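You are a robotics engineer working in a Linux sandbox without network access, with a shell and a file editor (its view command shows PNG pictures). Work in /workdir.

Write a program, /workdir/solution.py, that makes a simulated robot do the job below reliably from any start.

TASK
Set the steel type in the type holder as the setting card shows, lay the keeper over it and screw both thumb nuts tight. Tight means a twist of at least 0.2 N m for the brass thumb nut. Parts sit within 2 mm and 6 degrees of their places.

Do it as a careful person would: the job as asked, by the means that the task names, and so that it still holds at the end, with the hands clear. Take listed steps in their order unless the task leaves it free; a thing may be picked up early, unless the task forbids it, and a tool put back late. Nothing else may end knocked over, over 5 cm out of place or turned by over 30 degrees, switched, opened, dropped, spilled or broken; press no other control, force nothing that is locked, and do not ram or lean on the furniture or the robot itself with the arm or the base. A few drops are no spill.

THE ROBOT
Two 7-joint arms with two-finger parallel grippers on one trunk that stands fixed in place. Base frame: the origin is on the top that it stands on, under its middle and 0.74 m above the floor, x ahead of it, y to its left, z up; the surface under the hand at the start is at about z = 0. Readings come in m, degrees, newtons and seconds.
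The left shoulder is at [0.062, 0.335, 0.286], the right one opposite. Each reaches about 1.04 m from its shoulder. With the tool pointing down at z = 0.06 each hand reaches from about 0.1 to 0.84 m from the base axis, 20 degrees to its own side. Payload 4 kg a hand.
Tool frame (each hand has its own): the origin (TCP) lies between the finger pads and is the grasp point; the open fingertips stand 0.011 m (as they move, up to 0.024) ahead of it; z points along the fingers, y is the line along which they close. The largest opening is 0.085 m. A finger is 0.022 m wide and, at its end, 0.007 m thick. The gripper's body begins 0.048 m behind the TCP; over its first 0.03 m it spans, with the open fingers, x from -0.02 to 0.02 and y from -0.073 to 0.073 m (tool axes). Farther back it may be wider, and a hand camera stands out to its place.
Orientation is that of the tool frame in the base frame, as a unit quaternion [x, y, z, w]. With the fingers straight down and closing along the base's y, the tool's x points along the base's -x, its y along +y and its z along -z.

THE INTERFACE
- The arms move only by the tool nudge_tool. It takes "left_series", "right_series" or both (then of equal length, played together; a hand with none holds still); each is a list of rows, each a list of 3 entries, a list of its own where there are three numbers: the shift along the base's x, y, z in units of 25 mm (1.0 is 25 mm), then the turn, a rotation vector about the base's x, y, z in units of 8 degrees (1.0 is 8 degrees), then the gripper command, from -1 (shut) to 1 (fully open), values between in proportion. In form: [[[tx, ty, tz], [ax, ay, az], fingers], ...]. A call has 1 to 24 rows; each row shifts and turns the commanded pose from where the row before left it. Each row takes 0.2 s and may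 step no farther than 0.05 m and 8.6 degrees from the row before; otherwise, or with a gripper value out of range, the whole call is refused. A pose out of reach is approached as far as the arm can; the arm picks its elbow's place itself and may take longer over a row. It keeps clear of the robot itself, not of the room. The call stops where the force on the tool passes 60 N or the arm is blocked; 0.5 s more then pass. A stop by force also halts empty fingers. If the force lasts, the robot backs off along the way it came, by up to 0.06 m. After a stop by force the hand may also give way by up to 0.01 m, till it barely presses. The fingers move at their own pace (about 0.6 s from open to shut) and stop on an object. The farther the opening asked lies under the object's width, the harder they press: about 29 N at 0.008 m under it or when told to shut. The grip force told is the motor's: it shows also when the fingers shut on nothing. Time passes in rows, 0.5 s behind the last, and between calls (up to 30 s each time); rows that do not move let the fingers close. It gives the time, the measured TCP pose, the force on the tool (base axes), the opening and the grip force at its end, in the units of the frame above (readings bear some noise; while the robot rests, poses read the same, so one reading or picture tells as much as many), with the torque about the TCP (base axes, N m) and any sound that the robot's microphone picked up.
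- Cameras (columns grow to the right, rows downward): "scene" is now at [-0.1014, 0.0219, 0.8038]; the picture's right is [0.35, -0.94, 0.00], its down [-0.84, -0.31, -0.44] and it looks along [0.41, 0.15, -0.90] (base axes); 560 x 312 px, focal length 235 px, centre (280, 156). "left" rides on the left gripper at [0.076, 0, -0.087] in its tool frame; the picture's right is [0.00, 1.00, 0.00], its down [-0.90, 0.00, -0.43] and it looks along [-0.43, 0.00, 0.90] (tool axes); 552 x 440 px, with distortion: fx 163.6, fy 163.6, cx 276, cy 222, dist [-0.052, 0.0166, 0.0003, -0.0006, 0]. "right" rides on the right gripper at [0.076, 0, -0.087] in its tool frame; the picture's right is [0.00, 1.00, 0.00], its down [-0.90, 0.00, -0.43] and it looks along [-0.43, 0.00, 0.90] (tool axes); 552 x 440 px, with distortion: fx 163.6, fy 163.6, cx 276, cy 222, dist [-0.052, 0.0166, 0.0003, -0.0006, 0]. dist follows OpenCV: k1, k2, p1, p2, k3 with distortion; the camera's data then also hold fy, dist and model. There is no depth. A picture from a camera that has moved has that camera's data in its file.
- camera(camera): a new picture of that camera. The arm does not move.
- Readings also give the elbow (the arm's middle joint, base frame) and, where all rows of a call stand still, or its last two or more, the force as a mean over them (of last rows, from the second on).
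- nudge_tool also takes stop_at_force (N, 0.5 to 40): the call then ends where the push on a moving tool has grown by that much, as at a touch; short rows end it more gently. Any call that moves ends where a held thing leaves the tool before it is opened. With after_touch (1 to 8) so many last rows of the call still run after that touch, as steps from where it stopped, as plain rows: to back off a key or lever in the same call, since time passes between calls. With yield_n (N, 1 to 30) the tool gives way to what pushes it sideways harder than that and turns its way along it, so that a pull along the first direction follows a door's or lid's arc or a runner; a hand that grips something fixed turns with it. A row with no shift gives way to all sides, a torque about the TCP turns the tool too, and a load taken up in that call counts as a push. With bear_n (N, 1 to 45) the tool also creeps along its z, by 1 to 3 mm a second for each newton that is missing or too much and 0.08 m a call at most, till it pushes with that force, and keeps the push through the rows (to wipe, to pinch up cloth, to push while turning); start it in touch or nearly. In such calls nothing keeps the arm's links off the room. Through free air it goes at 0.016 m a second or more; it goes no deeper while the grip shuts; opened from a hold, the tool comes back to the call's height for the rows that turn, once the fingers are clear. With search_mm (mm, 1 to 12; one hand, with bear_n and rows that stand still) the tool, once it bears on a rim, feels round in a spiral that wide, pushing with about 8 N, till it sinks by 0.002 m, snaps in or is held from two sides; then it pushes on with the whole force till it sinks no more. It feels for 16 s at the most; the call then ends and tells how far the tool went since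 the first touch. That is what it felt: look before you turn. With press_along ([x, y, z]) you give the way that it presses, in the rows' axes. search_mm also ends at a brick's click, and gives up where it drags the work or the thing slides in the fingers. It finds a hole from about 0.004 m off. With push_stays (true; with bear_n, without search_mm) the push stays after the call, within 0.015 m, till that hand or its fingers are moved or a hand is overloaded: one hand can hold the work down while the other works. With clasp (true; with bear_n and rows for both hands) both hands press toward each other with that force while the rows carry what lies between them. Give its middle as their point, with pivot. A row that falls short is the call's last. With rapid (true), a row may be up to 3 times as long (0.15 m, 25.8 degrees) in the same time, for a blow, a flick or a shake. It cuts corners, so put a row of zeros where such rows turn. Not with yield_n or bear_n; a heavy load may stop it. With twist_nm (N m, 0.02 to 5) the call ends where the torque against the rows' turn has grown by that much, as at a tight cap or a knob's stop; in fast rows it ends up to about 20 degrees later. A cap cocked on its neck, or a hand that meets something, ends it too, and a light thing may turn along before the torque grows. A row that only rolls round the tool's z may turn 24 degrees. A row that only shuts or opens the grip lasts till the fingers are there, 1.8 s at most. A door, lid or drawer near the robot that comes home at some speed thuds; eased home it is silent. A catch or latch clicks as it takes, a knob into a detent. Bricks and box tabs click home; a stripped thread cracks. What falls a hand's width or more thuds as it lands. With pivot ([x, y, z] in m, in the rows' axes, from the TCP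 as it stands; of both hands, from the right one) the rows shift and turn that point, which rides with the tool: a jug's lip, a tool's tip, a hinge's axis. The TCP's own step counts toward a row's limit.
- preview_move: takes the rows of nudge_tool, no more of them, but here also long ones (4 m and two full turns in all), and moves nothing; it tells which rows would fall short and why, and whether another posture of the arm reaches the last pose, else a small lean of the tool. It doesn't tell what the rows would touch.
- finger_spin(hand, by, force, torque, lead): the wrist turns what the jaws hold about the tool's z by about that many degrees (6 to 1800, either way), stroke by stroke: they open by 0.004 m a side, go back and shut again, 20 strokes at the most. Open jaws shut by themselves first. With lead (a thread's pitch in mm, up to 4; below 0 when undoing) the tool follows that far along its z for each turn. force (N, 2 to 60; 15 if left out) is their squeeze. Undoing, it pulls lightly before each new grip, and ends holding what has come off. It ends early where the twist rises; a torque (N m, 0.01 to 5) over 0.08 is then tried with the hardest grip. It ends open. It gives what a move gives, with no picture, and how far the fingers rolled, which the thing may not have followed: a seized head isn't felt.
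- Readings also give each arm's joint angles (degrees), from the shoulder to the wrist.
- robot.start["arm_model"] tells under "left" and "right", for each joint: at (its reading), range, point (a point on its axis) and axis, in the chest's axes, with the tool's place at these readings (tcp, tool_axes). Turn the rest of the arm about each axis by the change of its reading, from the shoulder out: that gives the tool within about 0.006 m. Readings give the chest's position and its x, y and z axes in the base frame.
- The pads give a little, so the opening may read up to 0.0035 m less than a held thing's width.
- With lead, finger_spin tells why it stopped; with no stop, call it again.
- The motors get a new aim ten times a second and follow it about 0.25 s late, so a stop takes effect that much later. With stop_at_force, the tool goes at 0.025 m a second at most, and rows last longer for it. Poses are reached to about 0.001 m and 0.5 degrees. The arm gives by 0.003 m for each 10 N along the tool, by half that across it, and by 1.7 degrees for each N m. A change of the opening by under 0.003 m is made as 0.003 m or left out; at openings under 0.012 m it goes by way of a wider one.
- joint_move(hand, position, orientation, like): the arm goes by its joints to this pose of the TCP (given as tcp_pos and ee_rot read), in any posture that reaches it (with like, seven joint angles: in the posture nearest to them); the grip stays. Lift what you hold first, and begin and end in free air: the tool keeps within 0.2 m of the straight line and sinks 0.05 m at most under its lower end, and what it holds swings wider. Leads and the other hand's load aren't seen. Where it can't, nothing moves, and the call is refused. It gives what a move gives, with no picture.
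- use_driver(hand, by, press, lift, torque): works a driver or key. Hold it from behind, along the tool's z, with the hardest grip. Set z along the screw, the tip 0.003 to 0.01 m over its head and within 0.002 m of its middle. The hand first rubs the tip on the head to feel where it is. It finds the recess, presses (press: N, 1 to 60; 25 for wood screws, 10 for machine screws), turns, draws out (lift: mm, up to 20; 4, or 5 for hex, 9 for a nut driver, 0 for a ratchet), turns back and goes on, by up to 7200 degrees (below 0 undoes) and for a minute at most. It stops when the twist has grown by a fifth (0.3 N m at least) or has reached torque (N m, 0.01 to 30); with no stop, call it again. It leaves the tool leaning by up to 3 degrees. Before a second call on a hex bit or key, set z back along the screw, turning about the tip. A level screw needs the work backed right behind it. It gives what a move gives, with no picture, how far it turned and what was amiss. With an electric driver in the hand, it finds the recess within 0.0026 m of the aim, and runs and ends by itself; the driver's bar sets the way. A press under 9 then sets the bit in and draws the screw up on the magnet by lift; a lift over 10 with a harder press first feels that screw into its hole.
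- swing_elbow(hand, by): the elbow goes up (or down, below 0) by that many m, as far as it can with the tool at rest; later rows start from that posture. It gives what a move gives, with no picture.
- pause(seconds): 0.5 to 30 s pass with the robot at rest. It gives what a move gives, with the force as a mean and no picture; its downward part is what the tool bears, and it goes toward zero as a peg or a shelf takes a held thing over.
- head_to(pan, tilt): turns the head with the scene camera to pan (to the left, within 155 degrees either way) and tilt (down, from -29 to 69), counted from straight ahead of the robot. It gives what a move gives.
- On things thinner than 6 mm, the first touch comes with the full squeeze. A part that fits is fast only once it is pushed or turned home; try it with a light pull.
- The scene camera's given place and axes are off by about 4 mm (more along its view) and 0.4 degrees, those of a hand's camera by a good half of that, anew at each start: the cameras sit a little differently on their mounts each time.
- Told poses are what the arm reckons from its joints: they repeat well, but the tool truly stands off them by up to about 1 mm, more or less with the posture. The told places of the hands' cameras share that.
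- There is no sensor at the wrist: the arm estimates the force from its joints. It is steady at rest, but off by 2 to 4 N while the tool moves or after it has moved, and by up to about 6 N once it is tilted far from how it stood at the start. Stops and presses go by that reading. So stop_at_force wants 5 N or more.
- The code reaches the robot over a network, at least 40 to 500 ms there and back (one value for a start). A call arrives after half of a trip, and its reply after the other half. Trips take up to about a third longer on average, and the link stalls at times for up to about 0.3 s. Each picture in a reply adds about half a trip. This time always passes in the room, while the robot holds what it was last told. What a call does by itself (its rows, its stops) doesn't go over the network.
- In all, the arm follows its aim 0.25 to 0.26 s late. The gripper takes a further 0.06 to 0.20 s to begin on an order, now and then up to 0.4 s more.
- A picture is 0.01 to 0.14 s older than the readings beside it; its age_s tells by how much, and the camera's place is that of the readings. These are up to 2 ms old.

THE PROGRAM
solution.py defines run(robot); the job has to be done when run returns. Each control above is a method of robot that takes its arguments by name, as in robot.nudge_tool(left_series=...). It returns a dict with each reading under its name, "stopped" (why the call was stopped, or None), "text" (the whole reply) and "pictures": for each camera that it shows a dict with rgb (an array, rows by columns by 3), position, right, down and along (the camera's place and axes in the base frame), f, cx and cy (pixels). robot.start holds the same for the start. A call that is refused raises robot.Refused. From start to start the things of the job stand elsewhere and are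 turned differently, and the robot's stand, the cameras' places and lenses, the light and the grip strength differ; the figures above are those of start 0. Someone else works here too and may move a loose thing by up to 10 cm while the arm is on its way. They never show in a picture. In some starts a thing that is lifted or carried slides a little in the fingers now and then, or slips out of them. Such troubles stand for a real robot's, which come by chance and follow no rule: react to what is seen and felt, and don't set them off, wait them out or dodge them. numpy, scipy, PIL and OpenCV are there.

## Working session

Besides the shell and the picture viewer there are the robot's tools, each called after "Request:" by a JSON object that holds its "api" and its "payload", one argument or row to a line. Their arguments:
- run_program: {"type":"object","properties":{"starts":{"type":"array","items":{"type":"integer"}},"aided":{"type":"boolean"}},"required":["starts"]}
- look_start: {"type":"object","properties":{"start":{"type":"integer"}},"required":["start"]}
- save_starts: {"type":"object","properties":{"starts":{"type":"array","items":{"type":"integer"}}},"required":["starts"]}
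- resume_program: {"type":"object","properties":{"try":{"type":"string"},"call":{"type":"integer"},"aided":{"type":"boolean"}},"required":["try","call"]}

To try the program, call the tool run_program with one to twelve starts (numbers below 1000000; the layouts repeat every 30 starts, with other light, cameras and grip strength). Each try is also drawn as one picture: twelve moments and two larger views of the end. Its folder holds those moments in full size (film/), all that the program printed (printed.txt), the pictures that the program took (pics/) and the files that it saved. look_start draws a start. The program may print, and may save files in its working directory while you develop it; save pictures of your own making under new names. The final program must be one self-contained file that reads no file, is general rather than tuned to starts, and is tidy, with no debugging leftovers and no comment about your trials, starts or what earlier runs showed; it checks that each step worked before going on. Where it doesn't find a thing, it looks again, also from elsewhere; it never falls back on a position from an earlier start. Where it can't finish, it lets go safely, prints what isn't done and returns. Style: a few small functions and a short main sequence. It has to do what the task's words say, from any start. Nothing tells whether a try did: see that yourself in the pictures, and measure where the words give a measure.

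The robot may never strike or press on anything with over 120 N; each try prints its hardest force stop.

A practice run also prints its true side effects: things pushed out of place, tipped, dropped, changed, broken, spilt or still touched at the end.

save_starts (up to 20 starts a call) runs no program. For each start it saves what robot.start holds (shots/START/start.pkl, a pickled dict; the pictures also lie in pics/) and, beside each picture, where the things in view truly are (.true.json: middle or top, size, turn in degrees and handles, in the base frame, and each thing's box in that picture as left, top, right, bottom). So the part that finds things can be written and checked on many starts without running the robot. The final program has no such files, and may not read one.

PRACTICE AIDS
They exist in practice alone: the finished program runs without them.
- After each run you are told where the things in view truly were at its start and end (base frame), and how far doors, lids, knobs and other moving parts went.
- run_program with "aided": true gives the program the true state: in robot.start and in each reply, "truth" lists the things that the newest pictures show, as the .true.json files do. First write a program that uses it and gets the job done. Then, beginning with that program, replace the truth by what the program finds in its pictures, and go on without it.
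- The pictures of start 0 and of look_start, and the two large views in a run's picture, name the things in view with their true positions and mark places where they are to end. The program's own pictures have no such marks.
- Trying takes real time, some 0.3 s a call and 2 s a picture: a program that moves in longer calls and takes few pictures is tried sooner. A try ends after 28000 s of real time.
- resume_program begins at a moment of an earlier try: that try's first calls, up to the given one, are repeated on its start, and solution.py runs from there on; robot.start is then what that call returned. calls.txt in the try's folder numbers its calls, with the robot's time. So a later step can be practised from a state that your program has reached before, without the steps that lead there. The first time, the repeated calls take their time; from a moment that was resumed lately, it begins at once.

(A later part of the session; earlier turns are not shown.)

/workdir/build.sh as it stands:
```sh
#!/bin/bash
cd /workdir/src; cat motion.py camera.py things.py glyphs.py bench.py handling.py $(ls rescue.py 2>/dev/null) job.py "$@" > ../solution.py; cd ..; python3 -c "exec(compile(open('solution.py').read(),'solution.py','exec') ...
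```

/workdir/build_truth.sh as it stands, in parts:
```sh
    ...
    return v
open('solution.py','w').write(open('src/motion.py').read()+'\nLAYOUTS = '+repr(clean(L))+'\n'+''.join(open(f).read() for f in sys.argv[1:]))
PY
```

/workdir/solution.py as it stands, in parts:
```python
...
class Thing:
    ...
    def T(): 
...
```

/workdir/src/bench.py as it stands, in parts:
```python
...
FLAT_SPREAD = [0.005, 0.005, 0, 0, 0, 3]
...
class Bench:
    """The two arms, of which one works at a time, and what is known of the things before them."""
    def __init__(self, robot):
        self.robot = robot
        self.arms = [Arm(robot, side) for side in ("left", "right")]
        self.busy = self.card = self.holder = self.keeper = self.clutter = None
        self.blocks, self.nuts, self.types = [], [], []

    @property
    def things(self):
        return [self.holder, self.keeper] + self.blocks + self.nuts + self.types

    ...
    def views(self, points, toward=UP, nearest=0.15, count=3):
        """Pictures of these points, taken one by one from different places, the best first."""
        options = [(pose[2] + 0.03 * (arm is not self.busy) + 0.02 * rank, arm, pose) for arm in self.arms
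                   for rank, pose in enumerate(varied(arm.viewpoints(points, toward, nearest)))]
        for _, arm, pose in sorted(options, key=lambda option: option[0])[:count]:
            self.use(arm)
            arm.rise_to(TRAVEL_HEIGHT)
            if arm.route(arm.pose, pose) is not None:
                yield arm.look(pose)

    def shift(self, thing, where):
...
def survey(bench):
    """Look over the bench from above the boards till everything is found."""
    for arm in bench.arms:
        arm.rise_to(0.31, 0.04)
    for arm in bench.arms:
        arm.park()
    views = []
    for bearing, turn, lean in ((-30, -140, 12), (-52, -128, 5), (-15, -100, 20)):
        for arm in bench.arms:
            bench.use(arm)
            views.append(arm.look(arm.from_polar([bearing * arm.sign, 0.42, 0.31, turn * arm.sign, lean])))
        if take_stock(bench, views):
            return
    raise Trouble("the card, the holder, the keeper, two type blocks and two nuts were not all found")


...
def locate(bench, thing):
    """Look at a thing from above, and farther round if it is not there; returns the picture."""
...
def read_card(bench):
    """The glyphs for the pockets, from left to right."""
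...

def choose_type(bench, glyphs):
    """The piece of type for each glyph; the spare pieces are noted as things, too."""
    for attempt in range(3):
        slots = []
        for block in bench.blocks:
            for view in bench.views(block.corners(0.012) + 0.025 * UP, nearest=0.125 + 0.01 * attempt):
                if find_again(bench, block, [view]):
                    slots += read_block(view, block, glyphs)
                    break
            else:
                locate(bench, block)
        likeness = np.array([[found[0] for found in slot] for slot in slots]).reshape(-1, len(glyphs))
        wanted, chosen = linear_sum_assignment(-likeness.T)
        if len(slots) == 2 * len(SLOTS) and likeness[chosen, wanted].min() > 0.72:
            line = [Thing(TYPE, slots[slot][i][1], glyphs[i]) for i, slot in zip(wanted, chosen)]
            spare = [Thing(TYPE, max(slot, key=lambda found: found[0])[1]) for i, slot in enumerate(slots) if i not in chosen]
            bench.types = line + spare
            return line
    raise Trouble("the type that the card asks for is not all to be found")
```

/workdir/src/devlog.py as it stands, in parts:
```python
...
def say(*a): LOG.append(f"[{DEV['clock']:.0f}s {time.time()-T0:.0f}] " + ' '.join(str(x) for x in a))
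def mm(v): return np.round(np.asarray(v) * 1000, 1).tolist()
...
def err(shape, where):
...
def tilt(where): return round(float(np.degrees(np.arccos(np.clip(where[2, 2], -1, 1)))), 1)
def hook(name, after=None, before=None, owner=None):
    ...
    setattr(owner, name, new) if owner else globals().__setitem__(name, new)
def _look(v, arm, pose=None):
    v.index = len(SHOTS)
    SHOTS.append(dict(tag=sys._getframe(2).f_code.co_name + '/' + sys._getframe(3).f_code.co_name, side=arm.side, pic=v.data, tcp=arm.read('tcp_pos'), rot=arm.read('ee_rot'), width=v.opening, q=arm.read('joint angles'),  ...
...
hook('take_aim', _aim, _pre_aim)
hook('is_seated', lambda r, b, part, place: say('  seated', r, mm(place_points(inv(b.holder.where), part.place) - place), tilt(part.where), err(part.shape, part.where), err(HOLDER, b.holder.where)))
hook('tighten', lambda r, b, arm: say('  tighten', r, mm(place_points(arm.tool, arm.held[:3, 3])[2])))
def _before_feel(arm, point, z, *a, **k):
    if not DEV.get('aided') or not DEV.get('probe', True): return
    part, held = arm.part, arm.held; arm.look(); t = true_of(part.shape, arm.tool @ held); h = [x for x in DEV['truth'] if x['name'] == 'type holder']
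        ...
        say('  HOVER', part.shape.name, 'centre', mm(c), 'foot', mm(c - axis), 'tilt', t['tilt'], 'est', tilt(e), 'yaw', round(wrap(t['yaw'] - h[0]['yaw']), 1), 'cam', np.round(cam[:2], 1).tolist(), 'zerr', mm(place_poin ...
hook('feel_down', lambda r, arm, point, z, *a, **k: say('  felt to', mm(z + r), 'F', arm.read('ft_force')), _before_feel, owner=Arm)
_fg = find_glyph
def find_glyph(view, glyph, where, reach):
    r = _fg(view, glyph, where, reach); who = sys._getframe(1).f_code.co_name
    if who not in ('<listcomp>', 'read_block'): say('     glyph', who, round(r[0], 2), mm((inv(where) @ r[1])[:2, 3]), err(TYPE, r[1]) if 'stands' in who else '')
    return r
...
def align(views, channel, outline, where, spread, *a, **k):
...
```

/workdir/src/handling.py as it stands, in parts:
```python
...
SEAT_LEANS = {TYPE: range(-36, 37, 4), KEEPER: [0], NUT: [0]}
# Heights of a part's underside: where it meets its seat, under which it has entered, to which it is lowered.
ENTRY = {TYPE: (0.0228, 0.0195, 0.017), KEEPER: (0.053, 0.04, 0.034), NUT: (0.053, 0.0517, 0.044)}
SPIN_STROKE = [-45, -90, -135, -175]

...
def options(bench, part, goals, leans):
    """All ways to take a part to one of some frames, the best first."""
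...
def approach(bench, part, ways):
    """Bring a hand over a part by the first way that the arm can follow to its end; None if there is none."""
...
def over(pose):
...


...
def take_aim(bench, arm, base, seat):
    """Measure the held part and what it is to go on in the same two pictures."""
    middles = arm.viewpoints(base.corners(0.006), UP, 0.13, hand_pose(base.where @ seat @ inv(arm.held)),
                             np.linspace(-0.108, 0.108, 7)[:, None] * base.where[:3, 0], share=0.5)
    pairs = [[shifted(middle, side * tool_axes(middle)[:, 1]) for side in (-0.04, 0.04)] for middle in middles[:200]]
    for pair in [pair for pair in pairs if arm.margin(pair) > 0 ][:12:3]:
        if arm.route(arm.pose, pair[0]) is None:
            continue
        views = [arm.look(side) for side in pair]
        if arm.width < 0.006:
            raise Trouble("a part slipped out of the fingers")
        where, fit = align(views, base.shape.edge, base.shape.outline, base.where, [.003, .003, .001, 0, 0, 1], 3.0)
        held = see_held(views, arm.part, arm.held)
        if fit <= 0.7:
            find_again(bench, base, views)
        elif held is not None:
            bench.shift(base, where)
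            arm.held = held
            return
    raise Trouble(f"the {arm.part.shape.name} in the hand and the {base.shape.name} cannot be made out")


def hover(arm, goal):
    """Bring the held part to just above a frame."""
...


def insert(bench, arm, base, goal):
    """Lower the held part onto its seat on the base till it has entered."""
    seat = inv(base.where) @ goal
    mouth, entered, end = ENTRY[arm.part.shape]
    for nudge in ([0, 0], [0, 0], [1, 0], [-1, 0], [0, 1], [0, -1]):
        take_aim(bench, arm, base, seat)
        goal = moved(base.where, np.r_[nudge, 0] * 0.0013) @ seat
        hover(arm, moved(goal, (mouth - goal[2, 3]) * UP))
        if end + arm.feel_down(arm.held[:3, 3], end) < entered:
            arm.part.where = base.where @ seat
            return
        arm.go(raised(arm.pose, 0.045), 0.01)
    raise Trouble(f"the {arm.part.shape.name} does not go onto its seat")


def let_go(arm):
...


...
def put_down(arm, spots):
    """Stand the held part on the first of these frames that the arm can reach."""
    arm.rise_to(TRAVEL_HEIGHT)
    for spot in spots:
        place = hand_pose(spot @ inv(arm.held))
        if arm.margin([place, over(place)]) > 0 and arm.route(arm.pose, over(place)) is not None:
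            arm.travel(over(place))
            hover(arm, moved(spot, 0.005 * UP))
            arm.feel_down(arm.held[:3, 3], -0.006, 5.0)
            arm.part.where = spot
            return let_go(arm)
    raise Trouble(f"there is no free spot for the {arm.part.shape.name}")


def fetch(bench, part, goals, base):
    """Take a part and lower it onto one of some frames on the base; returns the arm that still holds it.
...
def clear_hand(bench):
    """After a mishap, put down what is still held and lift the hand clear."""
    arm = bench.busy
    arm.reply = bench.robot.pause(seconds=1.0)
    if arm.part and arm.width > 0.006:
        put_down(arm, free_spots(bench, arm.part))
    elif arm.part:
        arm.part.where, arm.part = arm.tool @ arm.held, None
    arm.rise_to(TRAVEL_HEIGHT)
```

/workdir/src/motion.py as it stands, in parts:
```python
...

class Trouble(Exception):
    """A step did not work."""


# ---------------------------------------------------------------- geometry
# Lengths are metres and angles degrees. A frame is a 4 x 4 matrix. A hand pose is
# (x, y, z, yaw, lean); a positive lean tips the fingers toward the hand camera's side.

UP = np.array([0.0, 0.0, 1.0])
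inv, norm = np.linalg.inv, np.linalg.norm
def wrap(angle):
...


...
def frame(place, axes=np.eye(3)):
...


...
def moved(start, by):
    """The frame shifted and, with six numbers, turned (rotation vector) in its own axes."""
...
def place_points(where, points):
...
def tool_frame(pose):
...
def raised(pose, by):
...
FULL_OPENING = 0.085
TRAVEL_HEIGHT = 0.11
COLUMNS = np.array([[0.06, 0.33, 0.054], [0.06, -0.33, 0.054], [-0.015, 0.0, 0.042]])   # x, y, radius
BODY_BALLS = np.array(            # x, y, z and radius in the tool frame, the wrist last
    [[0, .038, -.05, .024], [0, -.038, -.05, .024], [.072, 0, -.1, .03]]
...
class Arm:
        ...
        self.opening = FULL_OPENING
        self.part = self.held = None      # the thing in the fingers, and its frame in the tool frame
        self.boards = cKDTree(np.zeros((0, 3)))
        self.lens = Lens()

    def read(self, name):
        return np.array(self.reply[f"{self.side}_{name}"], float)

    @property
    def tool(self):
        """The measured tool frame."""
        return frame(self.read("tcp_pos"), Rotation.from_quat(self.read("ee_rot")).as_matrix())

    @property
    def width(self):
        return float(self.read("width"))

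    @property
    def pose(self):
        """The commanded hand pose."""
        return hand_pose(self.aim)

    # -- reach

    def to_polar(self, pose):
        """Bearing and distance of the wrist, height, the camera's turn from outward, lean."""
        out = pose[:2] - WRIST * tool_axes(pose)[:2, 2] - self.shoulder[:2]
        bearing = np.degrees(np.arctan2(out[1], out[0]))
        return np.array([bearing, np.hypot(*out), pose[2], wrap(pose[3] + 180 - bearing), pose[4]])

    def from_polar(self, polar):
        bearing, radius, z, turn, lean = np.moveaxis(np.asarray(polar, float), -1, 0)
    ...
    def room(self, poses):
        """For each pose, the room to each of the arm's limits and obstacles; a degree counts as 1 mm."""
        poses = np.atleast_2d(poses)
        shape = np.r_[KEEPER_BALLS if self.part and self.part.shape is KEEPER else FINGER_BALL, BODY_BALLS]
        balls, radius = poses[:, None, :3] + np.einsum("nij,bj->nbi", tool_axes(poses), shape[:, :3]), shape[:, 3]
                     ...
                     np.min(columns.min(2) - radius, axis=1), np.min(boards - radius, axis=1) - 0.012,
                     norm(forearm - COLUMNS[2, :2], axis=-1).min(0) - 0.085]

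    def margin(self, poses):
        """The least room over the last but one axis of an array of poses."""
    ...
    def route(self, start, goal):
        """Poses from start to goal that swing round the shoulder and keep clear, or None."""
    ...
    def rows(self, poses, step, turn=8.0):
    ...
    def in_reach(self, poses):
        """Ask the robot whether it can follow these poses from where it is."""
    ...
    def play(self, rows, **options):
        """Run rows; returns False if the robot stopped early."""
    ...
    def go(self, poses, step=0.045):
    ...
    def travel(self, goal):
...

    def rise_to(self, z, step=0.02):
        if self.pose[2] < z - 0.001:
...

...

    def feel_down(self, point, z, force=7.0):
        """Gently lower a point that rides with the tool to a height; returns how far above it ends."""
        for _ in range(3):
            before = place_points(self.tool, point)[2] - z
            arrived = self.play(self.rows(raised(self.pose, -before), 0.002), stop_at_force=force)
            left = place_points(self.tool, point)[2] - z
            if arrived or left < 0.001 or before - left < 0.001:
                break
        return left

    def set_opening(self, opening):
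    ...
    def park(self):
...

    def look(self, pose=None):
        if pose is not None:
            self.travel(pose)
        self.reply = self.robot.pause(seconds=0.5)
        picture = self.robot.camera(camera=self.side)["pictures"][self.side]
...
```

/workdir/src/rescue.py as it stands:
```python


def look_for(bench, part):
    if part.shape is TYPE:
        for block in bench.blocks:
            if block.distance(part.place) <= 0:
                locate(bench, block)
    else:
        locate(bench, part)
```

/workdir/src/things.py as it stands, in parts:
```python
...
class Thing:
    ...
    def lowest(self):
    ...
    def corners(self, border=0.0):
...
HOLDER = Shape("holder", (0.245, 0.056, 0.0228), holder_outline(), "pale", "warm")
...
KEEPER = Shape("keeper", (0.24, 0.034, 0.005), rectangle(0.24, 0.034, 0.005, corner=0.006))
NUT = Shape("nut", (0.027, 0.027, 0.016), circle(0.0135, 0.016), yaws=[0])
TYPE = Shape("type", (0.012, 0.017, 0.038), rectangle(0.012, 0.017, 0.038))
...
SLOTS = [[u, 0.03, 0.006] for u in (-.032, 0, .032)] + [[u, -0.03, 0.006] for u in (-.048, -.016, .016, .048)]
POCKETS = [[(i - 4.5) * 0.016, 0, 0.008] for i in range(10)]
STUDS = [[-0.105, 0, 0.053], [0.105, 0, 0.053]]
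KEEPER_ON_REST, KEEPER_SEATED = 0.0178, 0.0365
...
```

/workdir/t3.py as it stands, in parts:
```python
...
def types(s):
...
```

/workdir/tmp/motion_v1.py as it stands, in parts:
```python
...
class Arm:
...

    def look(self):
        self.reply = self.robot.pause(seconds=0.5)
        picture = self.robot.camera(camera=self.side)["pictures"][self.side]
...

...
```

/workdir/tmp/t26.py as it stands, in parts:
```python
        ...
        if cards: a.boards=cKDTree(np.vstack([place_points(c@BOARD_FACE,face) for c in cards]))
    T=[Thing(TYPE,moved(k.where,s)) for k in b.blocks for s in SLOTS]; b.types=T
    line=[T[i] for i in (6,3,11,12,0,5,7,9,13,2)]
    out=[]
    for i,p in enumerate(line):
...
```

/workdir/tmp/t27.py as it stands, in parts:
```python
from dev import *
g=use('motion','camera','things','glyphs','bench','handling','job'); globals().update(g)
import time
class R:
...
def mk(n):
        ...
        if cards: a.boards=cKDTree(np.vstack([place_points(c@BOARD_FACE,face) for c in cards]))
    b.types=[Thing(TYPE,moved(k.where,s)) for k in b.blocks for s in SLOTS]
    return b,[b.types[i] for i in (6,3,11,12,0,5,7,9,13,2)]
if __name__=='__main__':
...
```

View /workdir/tmp/a.png

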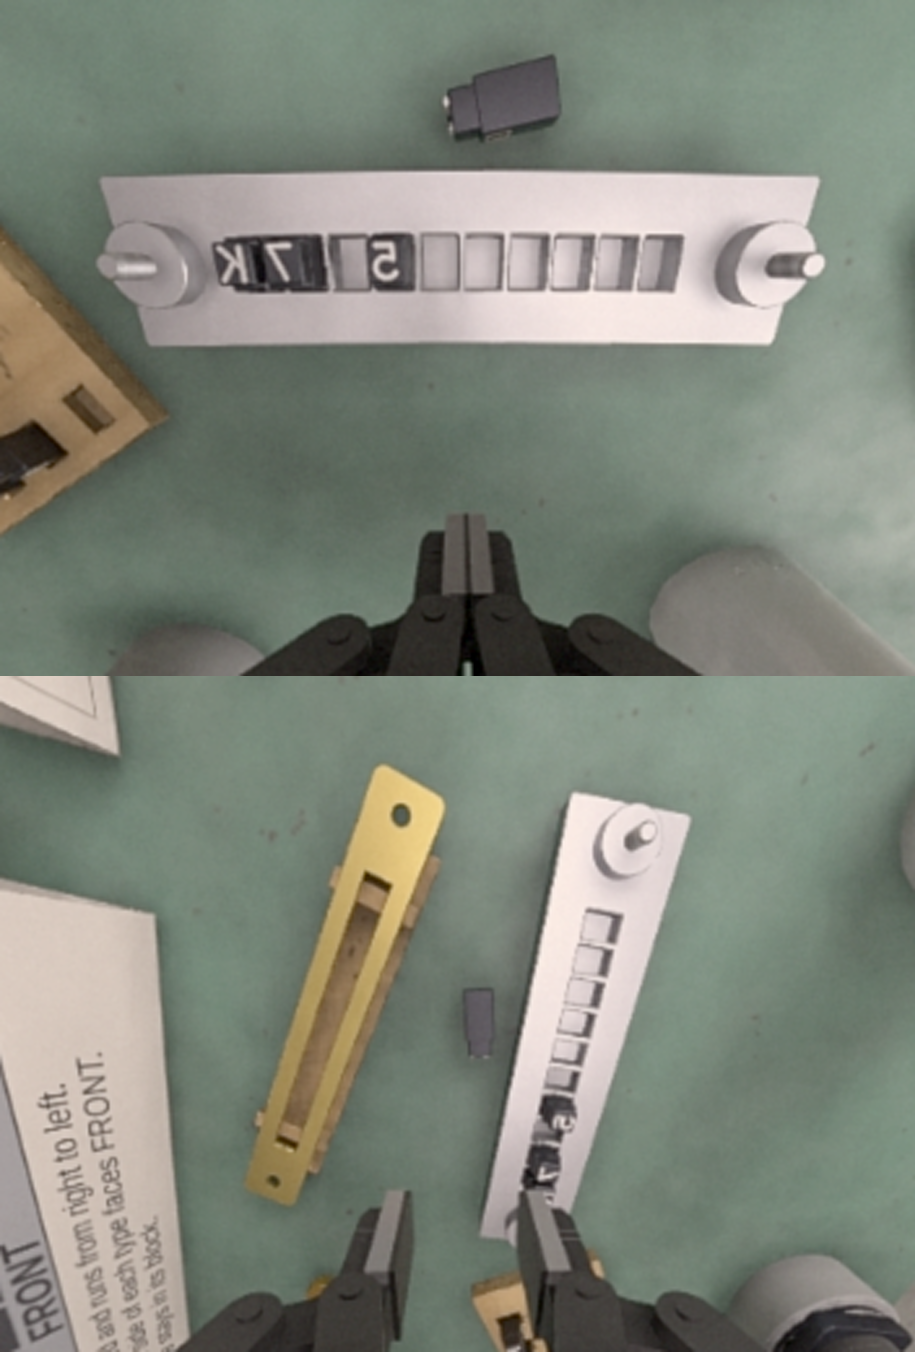

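```bash
cd /workdir && cp -r src src_v1 && python3 - <<'EOF'
import re
def sub(path, old, new):
    s=open(path).read(); assert s.count(old)==1,(path,old,s.count(old)); open(path,'w').write(s.replace(old,new))
m='src/motion.py'
sub(m,'''class Trouble(Exception):
    """A step did not work."""
''','''class Trouble(Exception):
    """A step did not work, but may if it is tried again."""


class DeadEnd(Exception):
    """The job cannot be finished."""
''')
sub(m,'''TRAVEL_HEIGHT = 0.11
''','''TRAVEL_HEIGHT = 0.11
BACK_OF_BENCH = 0.61
''')
sub(m,'''                     norm(forearm - COLUMNS[2, :2], axis=-1).min(0) - 0.085]''','''                     norm(forearm - COLUMNS[2, :2], axis=-1).min(0) - 0.085,
                     BACK_OF_BENCH - np.max(balls[..., 0] + radius, axis=1)]''')
sub(m,'''    def rise_to(self, z, step=0.02):''','''    def try_travel(self, goal):
        """Go to a pose if the robot finds the whole way open; returns whether it did."""
        self.rise_to(min(TRAVEL_HEIGHT, goal[2]))
        way = self.route(self.pose, goal)
        if way is None or not self.in_reach(way):
            return False
        self.go(way)
        return True

    def rise_to(self, z, step=0.02):''')
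sub(m,'''        """Gently lower a point that rides with the tool to a height; returns how far above it ends."""
        for _ in range(3):
            before = place_points(self.tool, point)[2] - z
            arrived = self.play(self.rows(raised(self.pose, -before), 0.002), stop_at_force=force)
            left = place_points(self.tool, point)[2] - z
            if arrived or left < 0.001 or before - left < 0.001:
                break
        return left
''','''        """Gently lower the held part till its underside is at a height, or it meets something."""
        for _ in range(3):
            before = self.load_height
            arrived = self.play(self.rows(raised(self.pose, z - before), 0.002), stop_at_force=force)
            if arrived or self.load_height < z + 0.001 or before - self.load_height < 0.001:
                break

    def feel_round(self):
        """Bear down lightly and feel in a spiral till the held part sinks."""
        self.play([[[0, 0, 0], [0, 0, 0], -1]] * 2, bear_n=8, search_mm=4, press_along=[0, 0, -1])
        self.aim = self.tool
''')
sub(m,'def feel_down(self, point, z, force=7.0):','def feel_down(self, z, force=7.0):')
sub(m,'''    # -- reach
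''','''    @property
    def load_height(self):
        """The height of the held part's underside."""
        return Thing(self.part.shape, self.tool @ self.held).lowest

    # -- reach
''')
sub(m,'''    def look(self, pose=None):
        if pose is not None:
            self.travel(pose)
        self.reply''','''    def look(self):
        self.reply''')
b='src/bench.py'
sub(b,'''        self.busy = self.card = self.holder = self.keeper = self.clutter = None
        self.blocks, self.nuts, self.types = [], [], []
''','''        self.busy = self.card = self.holder = self.keeper = self.clutter = self.in_work = None
        self.blocks, self.nuts, self.line, self.spare = [], [], [], []
''')
sub(b,'self.blocks + self.nuts + self.types','self.blocks + self.nuts + self.line + self.spare')
sub(b,'''            arm.rise_to(TRAVEL_HEIGHT)
            if arm.route(arm.pose, pose) is not None:
                yield arm.look(pose)
''','''            if arm.try_travel(pose):
                yield arm.look()
''')
sub(b,'''            views.append(arm.look(arm.from_polar([bearing * arm.sign, 0.42, 0.31, turn * arm.sign, lean])))
        if take_stock''','''            if arm.try_travel(arm.from_polar([bearing * arm.sign, 0.42, 0.31, turn * arm.sign, lean])):
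                views.append(arm.look())
        if views and take_stock''')
sub(b,'''        arm.rise_to(TRAVEL_HEIGHT)
        views = [arm.look(pose) for pose in sorted(poses, key=lambda pose: arm.to_polar(pose)[3])
                 if arm.route(arm.pose, pose) is not None]
''','''        views = [arm.look() for pose in sorted(poses, key=lambda pose: arm.to_polar(pose)[3]) if arm.try_travel(pose)]
''')
sub(b,'''def choose_type(bench, glyphs):
    """The piece of type for each glyph; the spare pieces are noted as things, too."""
''','''def choose_type(bench):
    """Find the piece of type for each glyph on the card; the spare pieces are noted as things, too."""
    glyphs = read_card(bench)
''')
sub(b,'''            line = [Thing(TYPE, slots[slot][i][1], glyphs[i]) for i, slot in zip(wanted, chosen)]
            spare = [Thing(TYPE, max(slot, key=lambda found: found[0])[1]) for i, slot in enumerate(slots) if i not in chosen]
            bench.types = line + spare
            return line
''','''            bench.line = [Thing(TYPE, slots[slot][i][1], glyphs[i]) for i, slot in zip(wanted, chosen)]
            bench.spare = [Thing(TYPE, max(slot, key=lambda found: found[0])[1])
                           for i, slot in enumerate(slots) if i not in chosen]
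            return
''')
h='src/handling.py'
sub(h,'''# Heights of a part's underside: where it meets its seat, under which it has entered, to which it is lowered.
ENTRY = {TYPE: (0.0228, 0.0195, 0.017), KEEPER: (0.053, 0.04, 0.034), NUT: (0.053, 0.0517, 0.044)}
''','''# Heights of a part's underside: where it meets its seat, under which it has likely and surely entered, the lowest.
ENTRY = {TYPE: (0.0228, 0.0195, 0.018, 0.014), KEEPER: (0.053, 0.04, 0.04, 0.034), NUT: (0.053, 0.0512, 0.0495, 0.044)}
''')
sub(h,'''    for pair in [pair for pair in pairs if arm.margin(pair) > 0 ][:12:3]:
        if arm.route(arm.pose, pair[0]) is None:
            continue
        views = [arm.look(side) for side in pair]
        if arm.width < 0.006:
            raise Trouble("a part slipped out of the fingers")
''','''    for pair in [pair for pair in pairs if arm.margin(pair) > 0][:12:3]:
        views = [arm.look() for side in pair if arm.try_travel(side)]
        if arm.width < 0.006:
            raise Trouble("a part slipped out of the fingers")
        if len(views) < 2:
            continue
''')
sub(h,'''    mouth, entered, end = ENTRY[arm.part.shape]
    for nudge in ([0, 0], [0, 0], [1, 0], [-1, 0], [0, 1], [0, -1]):
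        take_aim(bench, arm, base, seat)
        goal = moved(base.where, np.r_[nudge, 0] * 0.0013) @ seat
        hover(arm, moved(goal, (mouth - goal[2, 3]) * UP))
        if end + arm.feel_down(arm.held[:3, 3], end) < entered:
            arm.part.where = base.where @ seat
            return
''','''    mouth, likely, surely, lowest = ENTRY[arm.part.shape]
    for _ in range(3):
        take_aim(bench, arm, base, seat)
        goal = base.where @ seat
        hover(arm, moved(goal, (mouth - goal[2, 3]) * UP))
        arm.feel_down(lowest)
        if arm.load_height > surely:
            arm.feel_round()
        if arm.load_height < likely:
            arm.part.where = goal
            return
''')
sub(h,'''        if arm.margin([place, over(place)]) > 0 and arm.route(arm.pose, over(place)) is not None:
            arm.travel(over(place))
            hover(arm, moved(spot, 0.005 * UP))
            arm.feel_down(arm.held[:3, 3], -0.006, 5.0)
''','''        if arm.margin([place, over(place)]) > 0 and arm.try_travel(over(place)):
            hover(arm, frame(0.005 * UP) @ spot)
            arm.feel_down(-0.006, 5.0)
''')
sub(h,'''    for _ in range(3):
        way = approach(bench, part, options(bench, part, goals, SEAT''','''    bench.in_work = part
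    for _ in range(3):
        way = approach(bench, part, options(bench, part, goals, SEAT''')
sub(h,'''    arm = bench.busy
    arm.reply''','''    arm = bench.busy
    if arm is None:
        return
    arm.reply''')
EOF
cat > src/job.py <<'EOF'


# ---------------------------------------------------------------- the job

TWIST, PROOF_TWIST = 0.35, 0.25      # N m
THREAD_PITCH = 1.25                  # mm
NUT_SEATED = KEEPER_SEATED + KEEPER.size[2]


def pocket(bench, index):
    return moved(bench.holder.where, POCKETS[index])


def is_set(bench, index):
    miss = inv(pocket(bench, index)) @ bench.line[index].where
    return norm(miss[:3, 3]) < 0.005 and min(miss[0, 0], miss[2, 2]) > 0.95


def check_type(bench, view, index):
    piece = bench.line[index]
    if find_glyph(view, piece.glyph, pocket(bench, index), 0.003)[0] < 0.7:
        bench.in_work = piece
        raise Trouble("a piece of type does not stand in its pocket")


def set_line(bench):
    """Set the type that the card shows, first all that the working arm can take, and check the line."""
    def needs_other_arm(index):
        ways = options(bench, bench.line[index], [pocket(bench, index)], SEAT_LEANS[TYPE])
        return not ways or ways[0].arm is not bench.busy

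    missing = [index for index in range(len(POCKETS)) if not is_set(bench, index)]
    for index in sorted(missing, key=lambda index: (bench.line[index] is not bench.in_work, needs_other_arm(index))):
        arm = fetch(bench, bench.line[index], [pocket(bench, index)], bench.holder)
        let_go(arm)
        check_type(bench, arm.look(), index)
    view = locate(bench, bench.holder)
    for index in range(len(POCKETS)):
        check_type(bench, view, index)


def seats_on_holder(bench, place, step):
    return [moved(bench.holder.where, [*place, 0, 0, turn]) for turn in range(0, 360, step)]


def keeper_is_seated(bench):
    """Whether the keeper lies level on the studs' bosses, by what is known of it."""
    miss = inv(bench.holder.where) @ moved(bench.keeper.where, -KEEPER_SEATED * UP)
    return np.all(abs(miss[:3, 3]) < 0.003) and min(abs(miss[0, 0]), miss[2, 2]) > np.cos(np.radians(1.5))


def lay_keeper(bench):
    keeper, holder = bench.keeper, bench.holder
    if bench.in_work is not keeper:
        locate(bench, keeper)
    if not keeper_is_seated(bench):
        let_go(fetch(bench, keeper, seats_on_holder(bench, KEEPER_SEATED * UP, 180), holder))
    views = list(bench.views(np.r_[holder.corners(0.01), keeper.corners()], count=2))
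    holder.where = align(views, HOLDER.edge, HOLDER.outline, holder.where, FLAT_SPREAD)[0]
    keeper.where, fit = align(views, KEEPER.edge, KEEPER.outline, keeper.where, [0.003, 0.003, 0.004, 0, 2, 1])
    if fit < 0.6 or not keeper_is_seated(bench):
        raise Trouble("the keeper does not lie flat over the type")


def spin_nut(arm, by):
    """Turn the nut stroke by stroke along its thread; returns whether that ended early."""
    arm.reply = arm.robot.finger_spin(hand=arm.side, by=by, force=15, torque=TWIST, lead=np.sign(by) * THREAD_PITCH)
    arm.aim, arm.opening = arm.tool, arm.width if arm.width > NUT.size[0] + 0.005 else 0.0
    return bool(arm.reply["stopped"])


def resists_twist(arm, grip):
    """Turn the nut on twice with the hardest grip; returns whether the twist rose as at a tight nut."""
    for twist in (1.0, PROOF_TWIST):
        arm.go(grip)
        arm.set_opening(0.0)
        arm.play(arm.rows(grip + [0, 0, 0, -80, 0], 1.0, 4.0), twist_nm=twist)
        arm.aim, resisted = arm.tool, bool(arm.reply["stopped"]) and abs(arm.width - NUT.size[0]) < 0.004
        arm.set_opening(NUT.size[0] + 0.015)
    return resisted


def tighten(arm):
    """Spin the nut in the fingers down its stud; returns whether it came tight on the keeper."""
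    seated = raised(arm.pose, NUT_SEATED - arm.load_height)
    for _ in range(6):
        turns = (arm.pose[2] - seated[2]) * 1000 / THREAD_PITCH
        stopped = spin_nut(arm, min(1800, 360 * turns + 240) if turns > 0.1 else 720)
        above = arm.pose[2] - seated[2]
        if stopped and above > 0.003:
            return False
        if (stopped or above < 0) and resists_twist(arm, seated):
            return True
    return False


def take_off(arm):
    """Undo the nut till it is free in the fingers."""
    for _ in range(5):
        spin_nut(arm, -1800)
        if not arm.opening:
            return
    arm.part = None
    raise DeadEnd("a thumb nut can be neither tightened nor undone")


def screw_nuts(bench):
    def cost(pairs):
        ways = [options(bench, nut, seats_on_holder(bench, stud, 20), [0]) for nut, stud in pairs]
        return sum(found[0].cost if found else 1000 for found in ways)

    loose = [nut for nut in bench.nuts if nut not in bench.tight]
    studs = [stud for stud in STUDS if stud not in bench.tight.values()]
    for nut, stud in min(list(zip(loose, studs)), list(zip(loose[::-1], studs)), key=cost):
        if bench.in_work is not nut:
            locate(bench, nut)
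        arm = fetch(bench, nut, seats_on_holder(bench, stud, 20), bench.keeper)
        if not tighten(arm):
            take_off(arm)
            raise Trouble("a thumb nut does not come tight")
        nut.where, bench.tight[nut] = moved(bench.holder.where, [*stud[:2], NUT_SEATED]), stud
        arm.part = bench.in_work = None
        arm.rise_to(TRAVEL_HEIGHT)


def persist(bench, step):
    """Do a step; after a mishap clear the hand, look for the part in work and take the step up again."""
    bench.in_work = None
    for attempt in range(8):
        try:
            if attempt:
                clear_hand(bench)
            if bench.in_work:
                look_for(bench, bench.in_work)
            return step(bench)
        except Trouble as trouble:
            reason = str(trouble)
    raise DeadEnd(reason)


def withdraw(bench):
    try:
        clear_hand(bench)
        if bench.busy:
            bench.busy.park()
    except (Trouble, bench.robot.Refused) as trouble:
        print(f"The hand could not be withdrawn: {trouble}.")


def run(robot):
    bench = Bench(robot)
    steps = [(survey, "finding the parts"), (choose_type, "reading the card"), (set_line, "setting the type"),
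             (lay_keeper, "laying the keeper"), (screw_nuts, "screwing the thumb nuts tight")]
    try:
        while steps:
            persist(bench, steps[0][0])
            steps.pop(0)
    except (DeadEnd, robot.Refused) as trouble:
        print(f"Stopped: {trouble}. Not done: {', '.join(name for _, name in steps)}.")
    withdraw(bench)
EOF
python3 - <<'EOF'
def sub(path, old, new):
    s=open(path).read(); assert s.count(old)==1,(path,old,s.count(old)); open(path,'w').write(s.replace(old,new))
sub('/workdir/src/bench.py','''        self.blocks, self.nuts, self.line, self.spare = [], [], [], []
''','''        self.blocks, self.nuts, self.line, self.spare = [], [], [], []
        self.tight = {}      # the stud of each nut that is done
''')
d='/workdir/src/devlog.py'
sub(d,"def _look(v, arm, pose=None):","def _look(v, arm):")
sub(d,"""hook('is_seated', lambda r, b, part, place: say('  seated', r, mm(place_points(inv(b.holder.where), part.place) - place), tilt(part.where), err(part.shape, part.where), err(HOLDER, b.holder.where)))
hook('tighten', lambda r, b, arm: say('  tighten', r, mm(place_points(arm.tool, arm.held[:3, 3])[2])))
def _before_feel(arm, point, z, *a, **k):
    if not DEV.get('aided') or not DEV.get('probe', True): return""","""hook('keeper_is_seated', lambda r, b: say('  seated', r, mm(place_points(inv(b.holder.where), b.keeper.place)), tilt(b.keeper.where), err(KEEPER, b.keeper.where), err(HOLDER, b.holder.where)))
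hook('tighten', lambda r, arm: say('  tighten', r, mm(arm.load_height)))
hook('resists_twist', lambda r, arm, grip: say('  resists', r, 'turned', round(wrap(arm.pose[3] - grip[3]))))
hook('feel_round', lambda r, arm: say('  SEARCHED to', mm(arm.load_height)), owner=Arm)
hook('look_for', lambda r, b, part: say('LOOKED FOR', part.shape.name, mm(part.place), 'tilt', tilt(part.where), err(part.shape, part.where)))
def _before_feel(arm, z, *a, **k):
    if not DEV.get('aided') or not DEV.get('probe', False): return""")
sub(d,"lambda r, arm, point, z, *a, **k: say('  felt to', mm(z + r),","lambda r, arm, z, *a, **k: say('  felt to', mm(arm.load_height),")
sub(d,"if 'stands' in who","if 'check' in who")
sub('/workdir/tmp/t27.py','''b.types=[Thing(TYPE,moved(k.where,s)) for k in b.blocks for s in SLOTS]
    return b,[b.types[i] for i in (6,3,11,12,0,5,7,9,13,2)]''','''T=[Thing(TYPE,moved(k.where,s)) for k in b.blocks for s in SLOTS]
    b.line=[T[i] for i in (6,3,11,12,0,5,7,9,13,2)]; b.spare=[t for t in T if t not in b.line]
    return b,b.line''')
sub('/workdir/tmp/t27.py',"'handling','job')","'handling','rescue','job')")
EOF
./build.sh devlog.py
cat > tmp/t40.py <<'EOF'
import sys; sys.path.insert(0,'/workdir/tmp')
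from t27 import *
for n in range(30):
    b=Bench(R(n)); out=[]
    for a in b.arms:
        p=a.pose.copy(); p[2]=max(p[2],.31); a.aim=tool_frame(p)
        goal=a.from_polar([75.0*a.sign,.42,.31,0,0]); w=a.route(a.pose,goal)
        out.append((np.round(p[:3],2).tolist(), None if w is None else (len(w), round(a.room(w)[:,-1].min(),3), round(a.room(p)[0,-1],3),round(w[:,2].max(),2))))
    print(n,out)
a=b.arms[0]
for bearing, turn, lean in ((-30, -140, 12), (-52, -128, 5), (-15, -100, 20)):
    p=a.from_polar([bearing,.42,.31,turn,lean]); w=a.route(a.from_polar([75.0*a.sign,.42,.31,0,0]),p); print(a.room(p), None if w is None else len(w))
EOF
./py tmp/t40.py
```

```text
1355 solution.py
0 [([0.41, 0.48, 0.34], (23, 0.163, 0.159, 0.34)), ([0.37, 0.06, 0.32], (32, 0.02, 0.193, 0.32))]
1 [([0.54, -0.06, 0.31], (42, 0.026, 0.024, 0.4)), ([0.42, -0.47, 0.31], (23, 0.151, 0.147, 0.31))]
2 [([0.46, 0.42, 0.31], (24, 0.112, 0.108, 0.31)), ([0.37, 0.04, 0.31], (32, 0.029, 0.191, 0.31))]
3 [([0.45, -0.09, 0.31], (45, 0.036, 0.114, 0.4)), ([0.47, -0.62, 0.31], (21, 0.108, 0.095, 0.31))]
4 [([0.38, 0.45, 0.33], (23, 0.186, 0.184, 0.33)), ([0.38, -0.0, 0.31], (31, 0.045, 0.189, 0.31))]
5 [([0.47, 0.52, 0.31], (23, 0.104, 0.095, 0.31)), ([0.38, 0.02, 0.31], (31, 0.038, 0.189, 0.31))]
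6 [([0.42, 0.62, 0.31], (21, 0.152, 0.142, 0.31)), ([0.37, 0.05, 0.34], (32, 0.023, 0.192, 0.34))]
7 [([0.46, 0.5, 0.31], (23, 0.108, 0.101, 0.31)), ([0.38, -0.02, 0.31], (30, 0.056, 0.19, 0.31))]
8 [([0.43, 0.51, 0.31], (22, 0.145, 0.138, 0.31)), ([0.38, 0.03, 0.32], (31, 0.031, 0.19, 0.32))]
9 [([0.27, 0.75, 0.31], (17, 0.302, 0.296, 0.31)), ([0.38, 0.0, 0.33], (31, 0.043, 0.189, 0.33))]
10 [([0.47, 0.45, 0.32], (24, 0.097, 0.091, 0.32)), ([0.38, -0.01, 0.31], (31, 0.049, 0.189, 0.31))]
11 [([0.48, 0.58, 0.31], (22, 0.098, 0.086, 0.31)), ([0.38, 0.03, 0.33], (31, 0.032, 0.19, 0.33))]
12 [([0.45, 0.45, 0.31], (24, 0.118, 0.113, 0.31)), ([0.37, 0.04, 0.33], (32, 0.029, 0.19, 0.33))]
13 [([0.45, -0.08, 0.34], (45, 0.039, 0.111, 0.43)), ([0.43, -0.62, 0.31], (21, 0.144, 0.133, 0.31))]
14 [([0.48, 0.4, 0.31], (25, 0.087, 0.083, 0.31)), ([0.37, 0.03, 0.31], (31, 0.032, 0.19, 0.31))]
15 [([0.47, 0.49, 0.31], (23, 0.106, 0.098, 0.31)), ([0.38, 0.01, 0.31], (31, 0.042, 0.189, 0.31))]
16 [([0.41, 0.48, 0.33], (23, 0.159, 0.155, 0.33)), ([0.38, -0.0, 0.31], (31, 0.047, 0.189, 0.31))]
17 [([0.46, 0.43, 0.31], (24, 0.108, 0.103, 0.31)), ([0.46, -0.05, 0.31], (28, 0.025, 0.109, 0.31))]
18 [([0.46, 0.49, 0.31], (23, 0.109, 0.102, 0.31)), ([0.38, 0.02, 0.35], (31, 0.036, 0.189, 0.35))]
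19 [([0.18, 0.65, 0.32], (16, 0.374, 0.38, 0.32)), ([0.38, 0.02, 0.31], (31, 0.035, 0.19, 0.31))]
20 [([0.48, 0.58, 0.31], (22, 0.1, 0.088, 0.31)), ([0.37, 0.05, 0.32], (32, 0.023, 0.192, 0.32))]
21 [([0.06, 0.68, 0.34], (13, 0.381, 0.503, 0.33)), ([0.38, 0.02, 0.31], (31, 0.036, 0.189, 0.31))]
22 [([0.38, -0.01, 0.31], (31, 0.042, 0.189, 0.31)), ([0.38, -0.52, 0.31], (22, 0.189, 0.184, 0.31))]
23 [([0.45, 0.6, 0.31], (21, 0.129, 0.118, 0.31)), ([0.37, 0.04, 0.31], (32, 0.03, 0.191, 0.31))]
24 [([0.43, 0.42, 0.31], (24, 0.14, 0.137, 0.31)), ([0.37, -0.03, 0.35], (30, 0.06, 0.19, 0.35))]
25 [([0.42, 0.5, 0.31], (23, 0.149, 0.144, 0.31)), ([0.38, 0.02, 0.32], (31, 0.038, 0.189, 0.32))]
26 [([0.41, 0.44, 0.32], (24, 0.16, 0.157, 0.31)), ([0.45, 0.08, 0.31], (32, 0.023, 0.112, 0.37))]
27 [([0.48, 0.5, 0.34], (23, 0.097, 0.089, 0.34)), ([0.38, 0.02, 0.33], (31, 0.037, 0.189, 0.33))]
28 [([0.4, 0.51, 0.31], (22, 0.167, 0.161, 0.31)), ([0.38, 0.0, 0.31], (31, 0.045, 0.189, 0.31))]
29 [([0.45, 0.56, 0.31], (22, 0.129, 0.119, 0.31)), ([0.38, 0.01, 0.31], (31, 0.039, 0.189, 0.31))]
[[0.28 0.19 0.01 0.08 0.03 0.02 0.29 0.26  inf 0.24 0.14]] 27
[[0.29 0.19 0.01 0.07 0.03 0.03 0.29 0.17  inf 0.18 0.25]] 32
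[[0.28 0.2  0.01 0.07 0.03 0.05 0.29 0.3   inf 0.27 0.1 ]] 23
```

```bash
cd /workdir && sed -i 's/^def look_for(bench, part):/def look_for(bench, part):\n    locate(bench, bench.holder)/' src/rescue.py && ./build.sh devlog.py
```

```text
1356 solution.py
```

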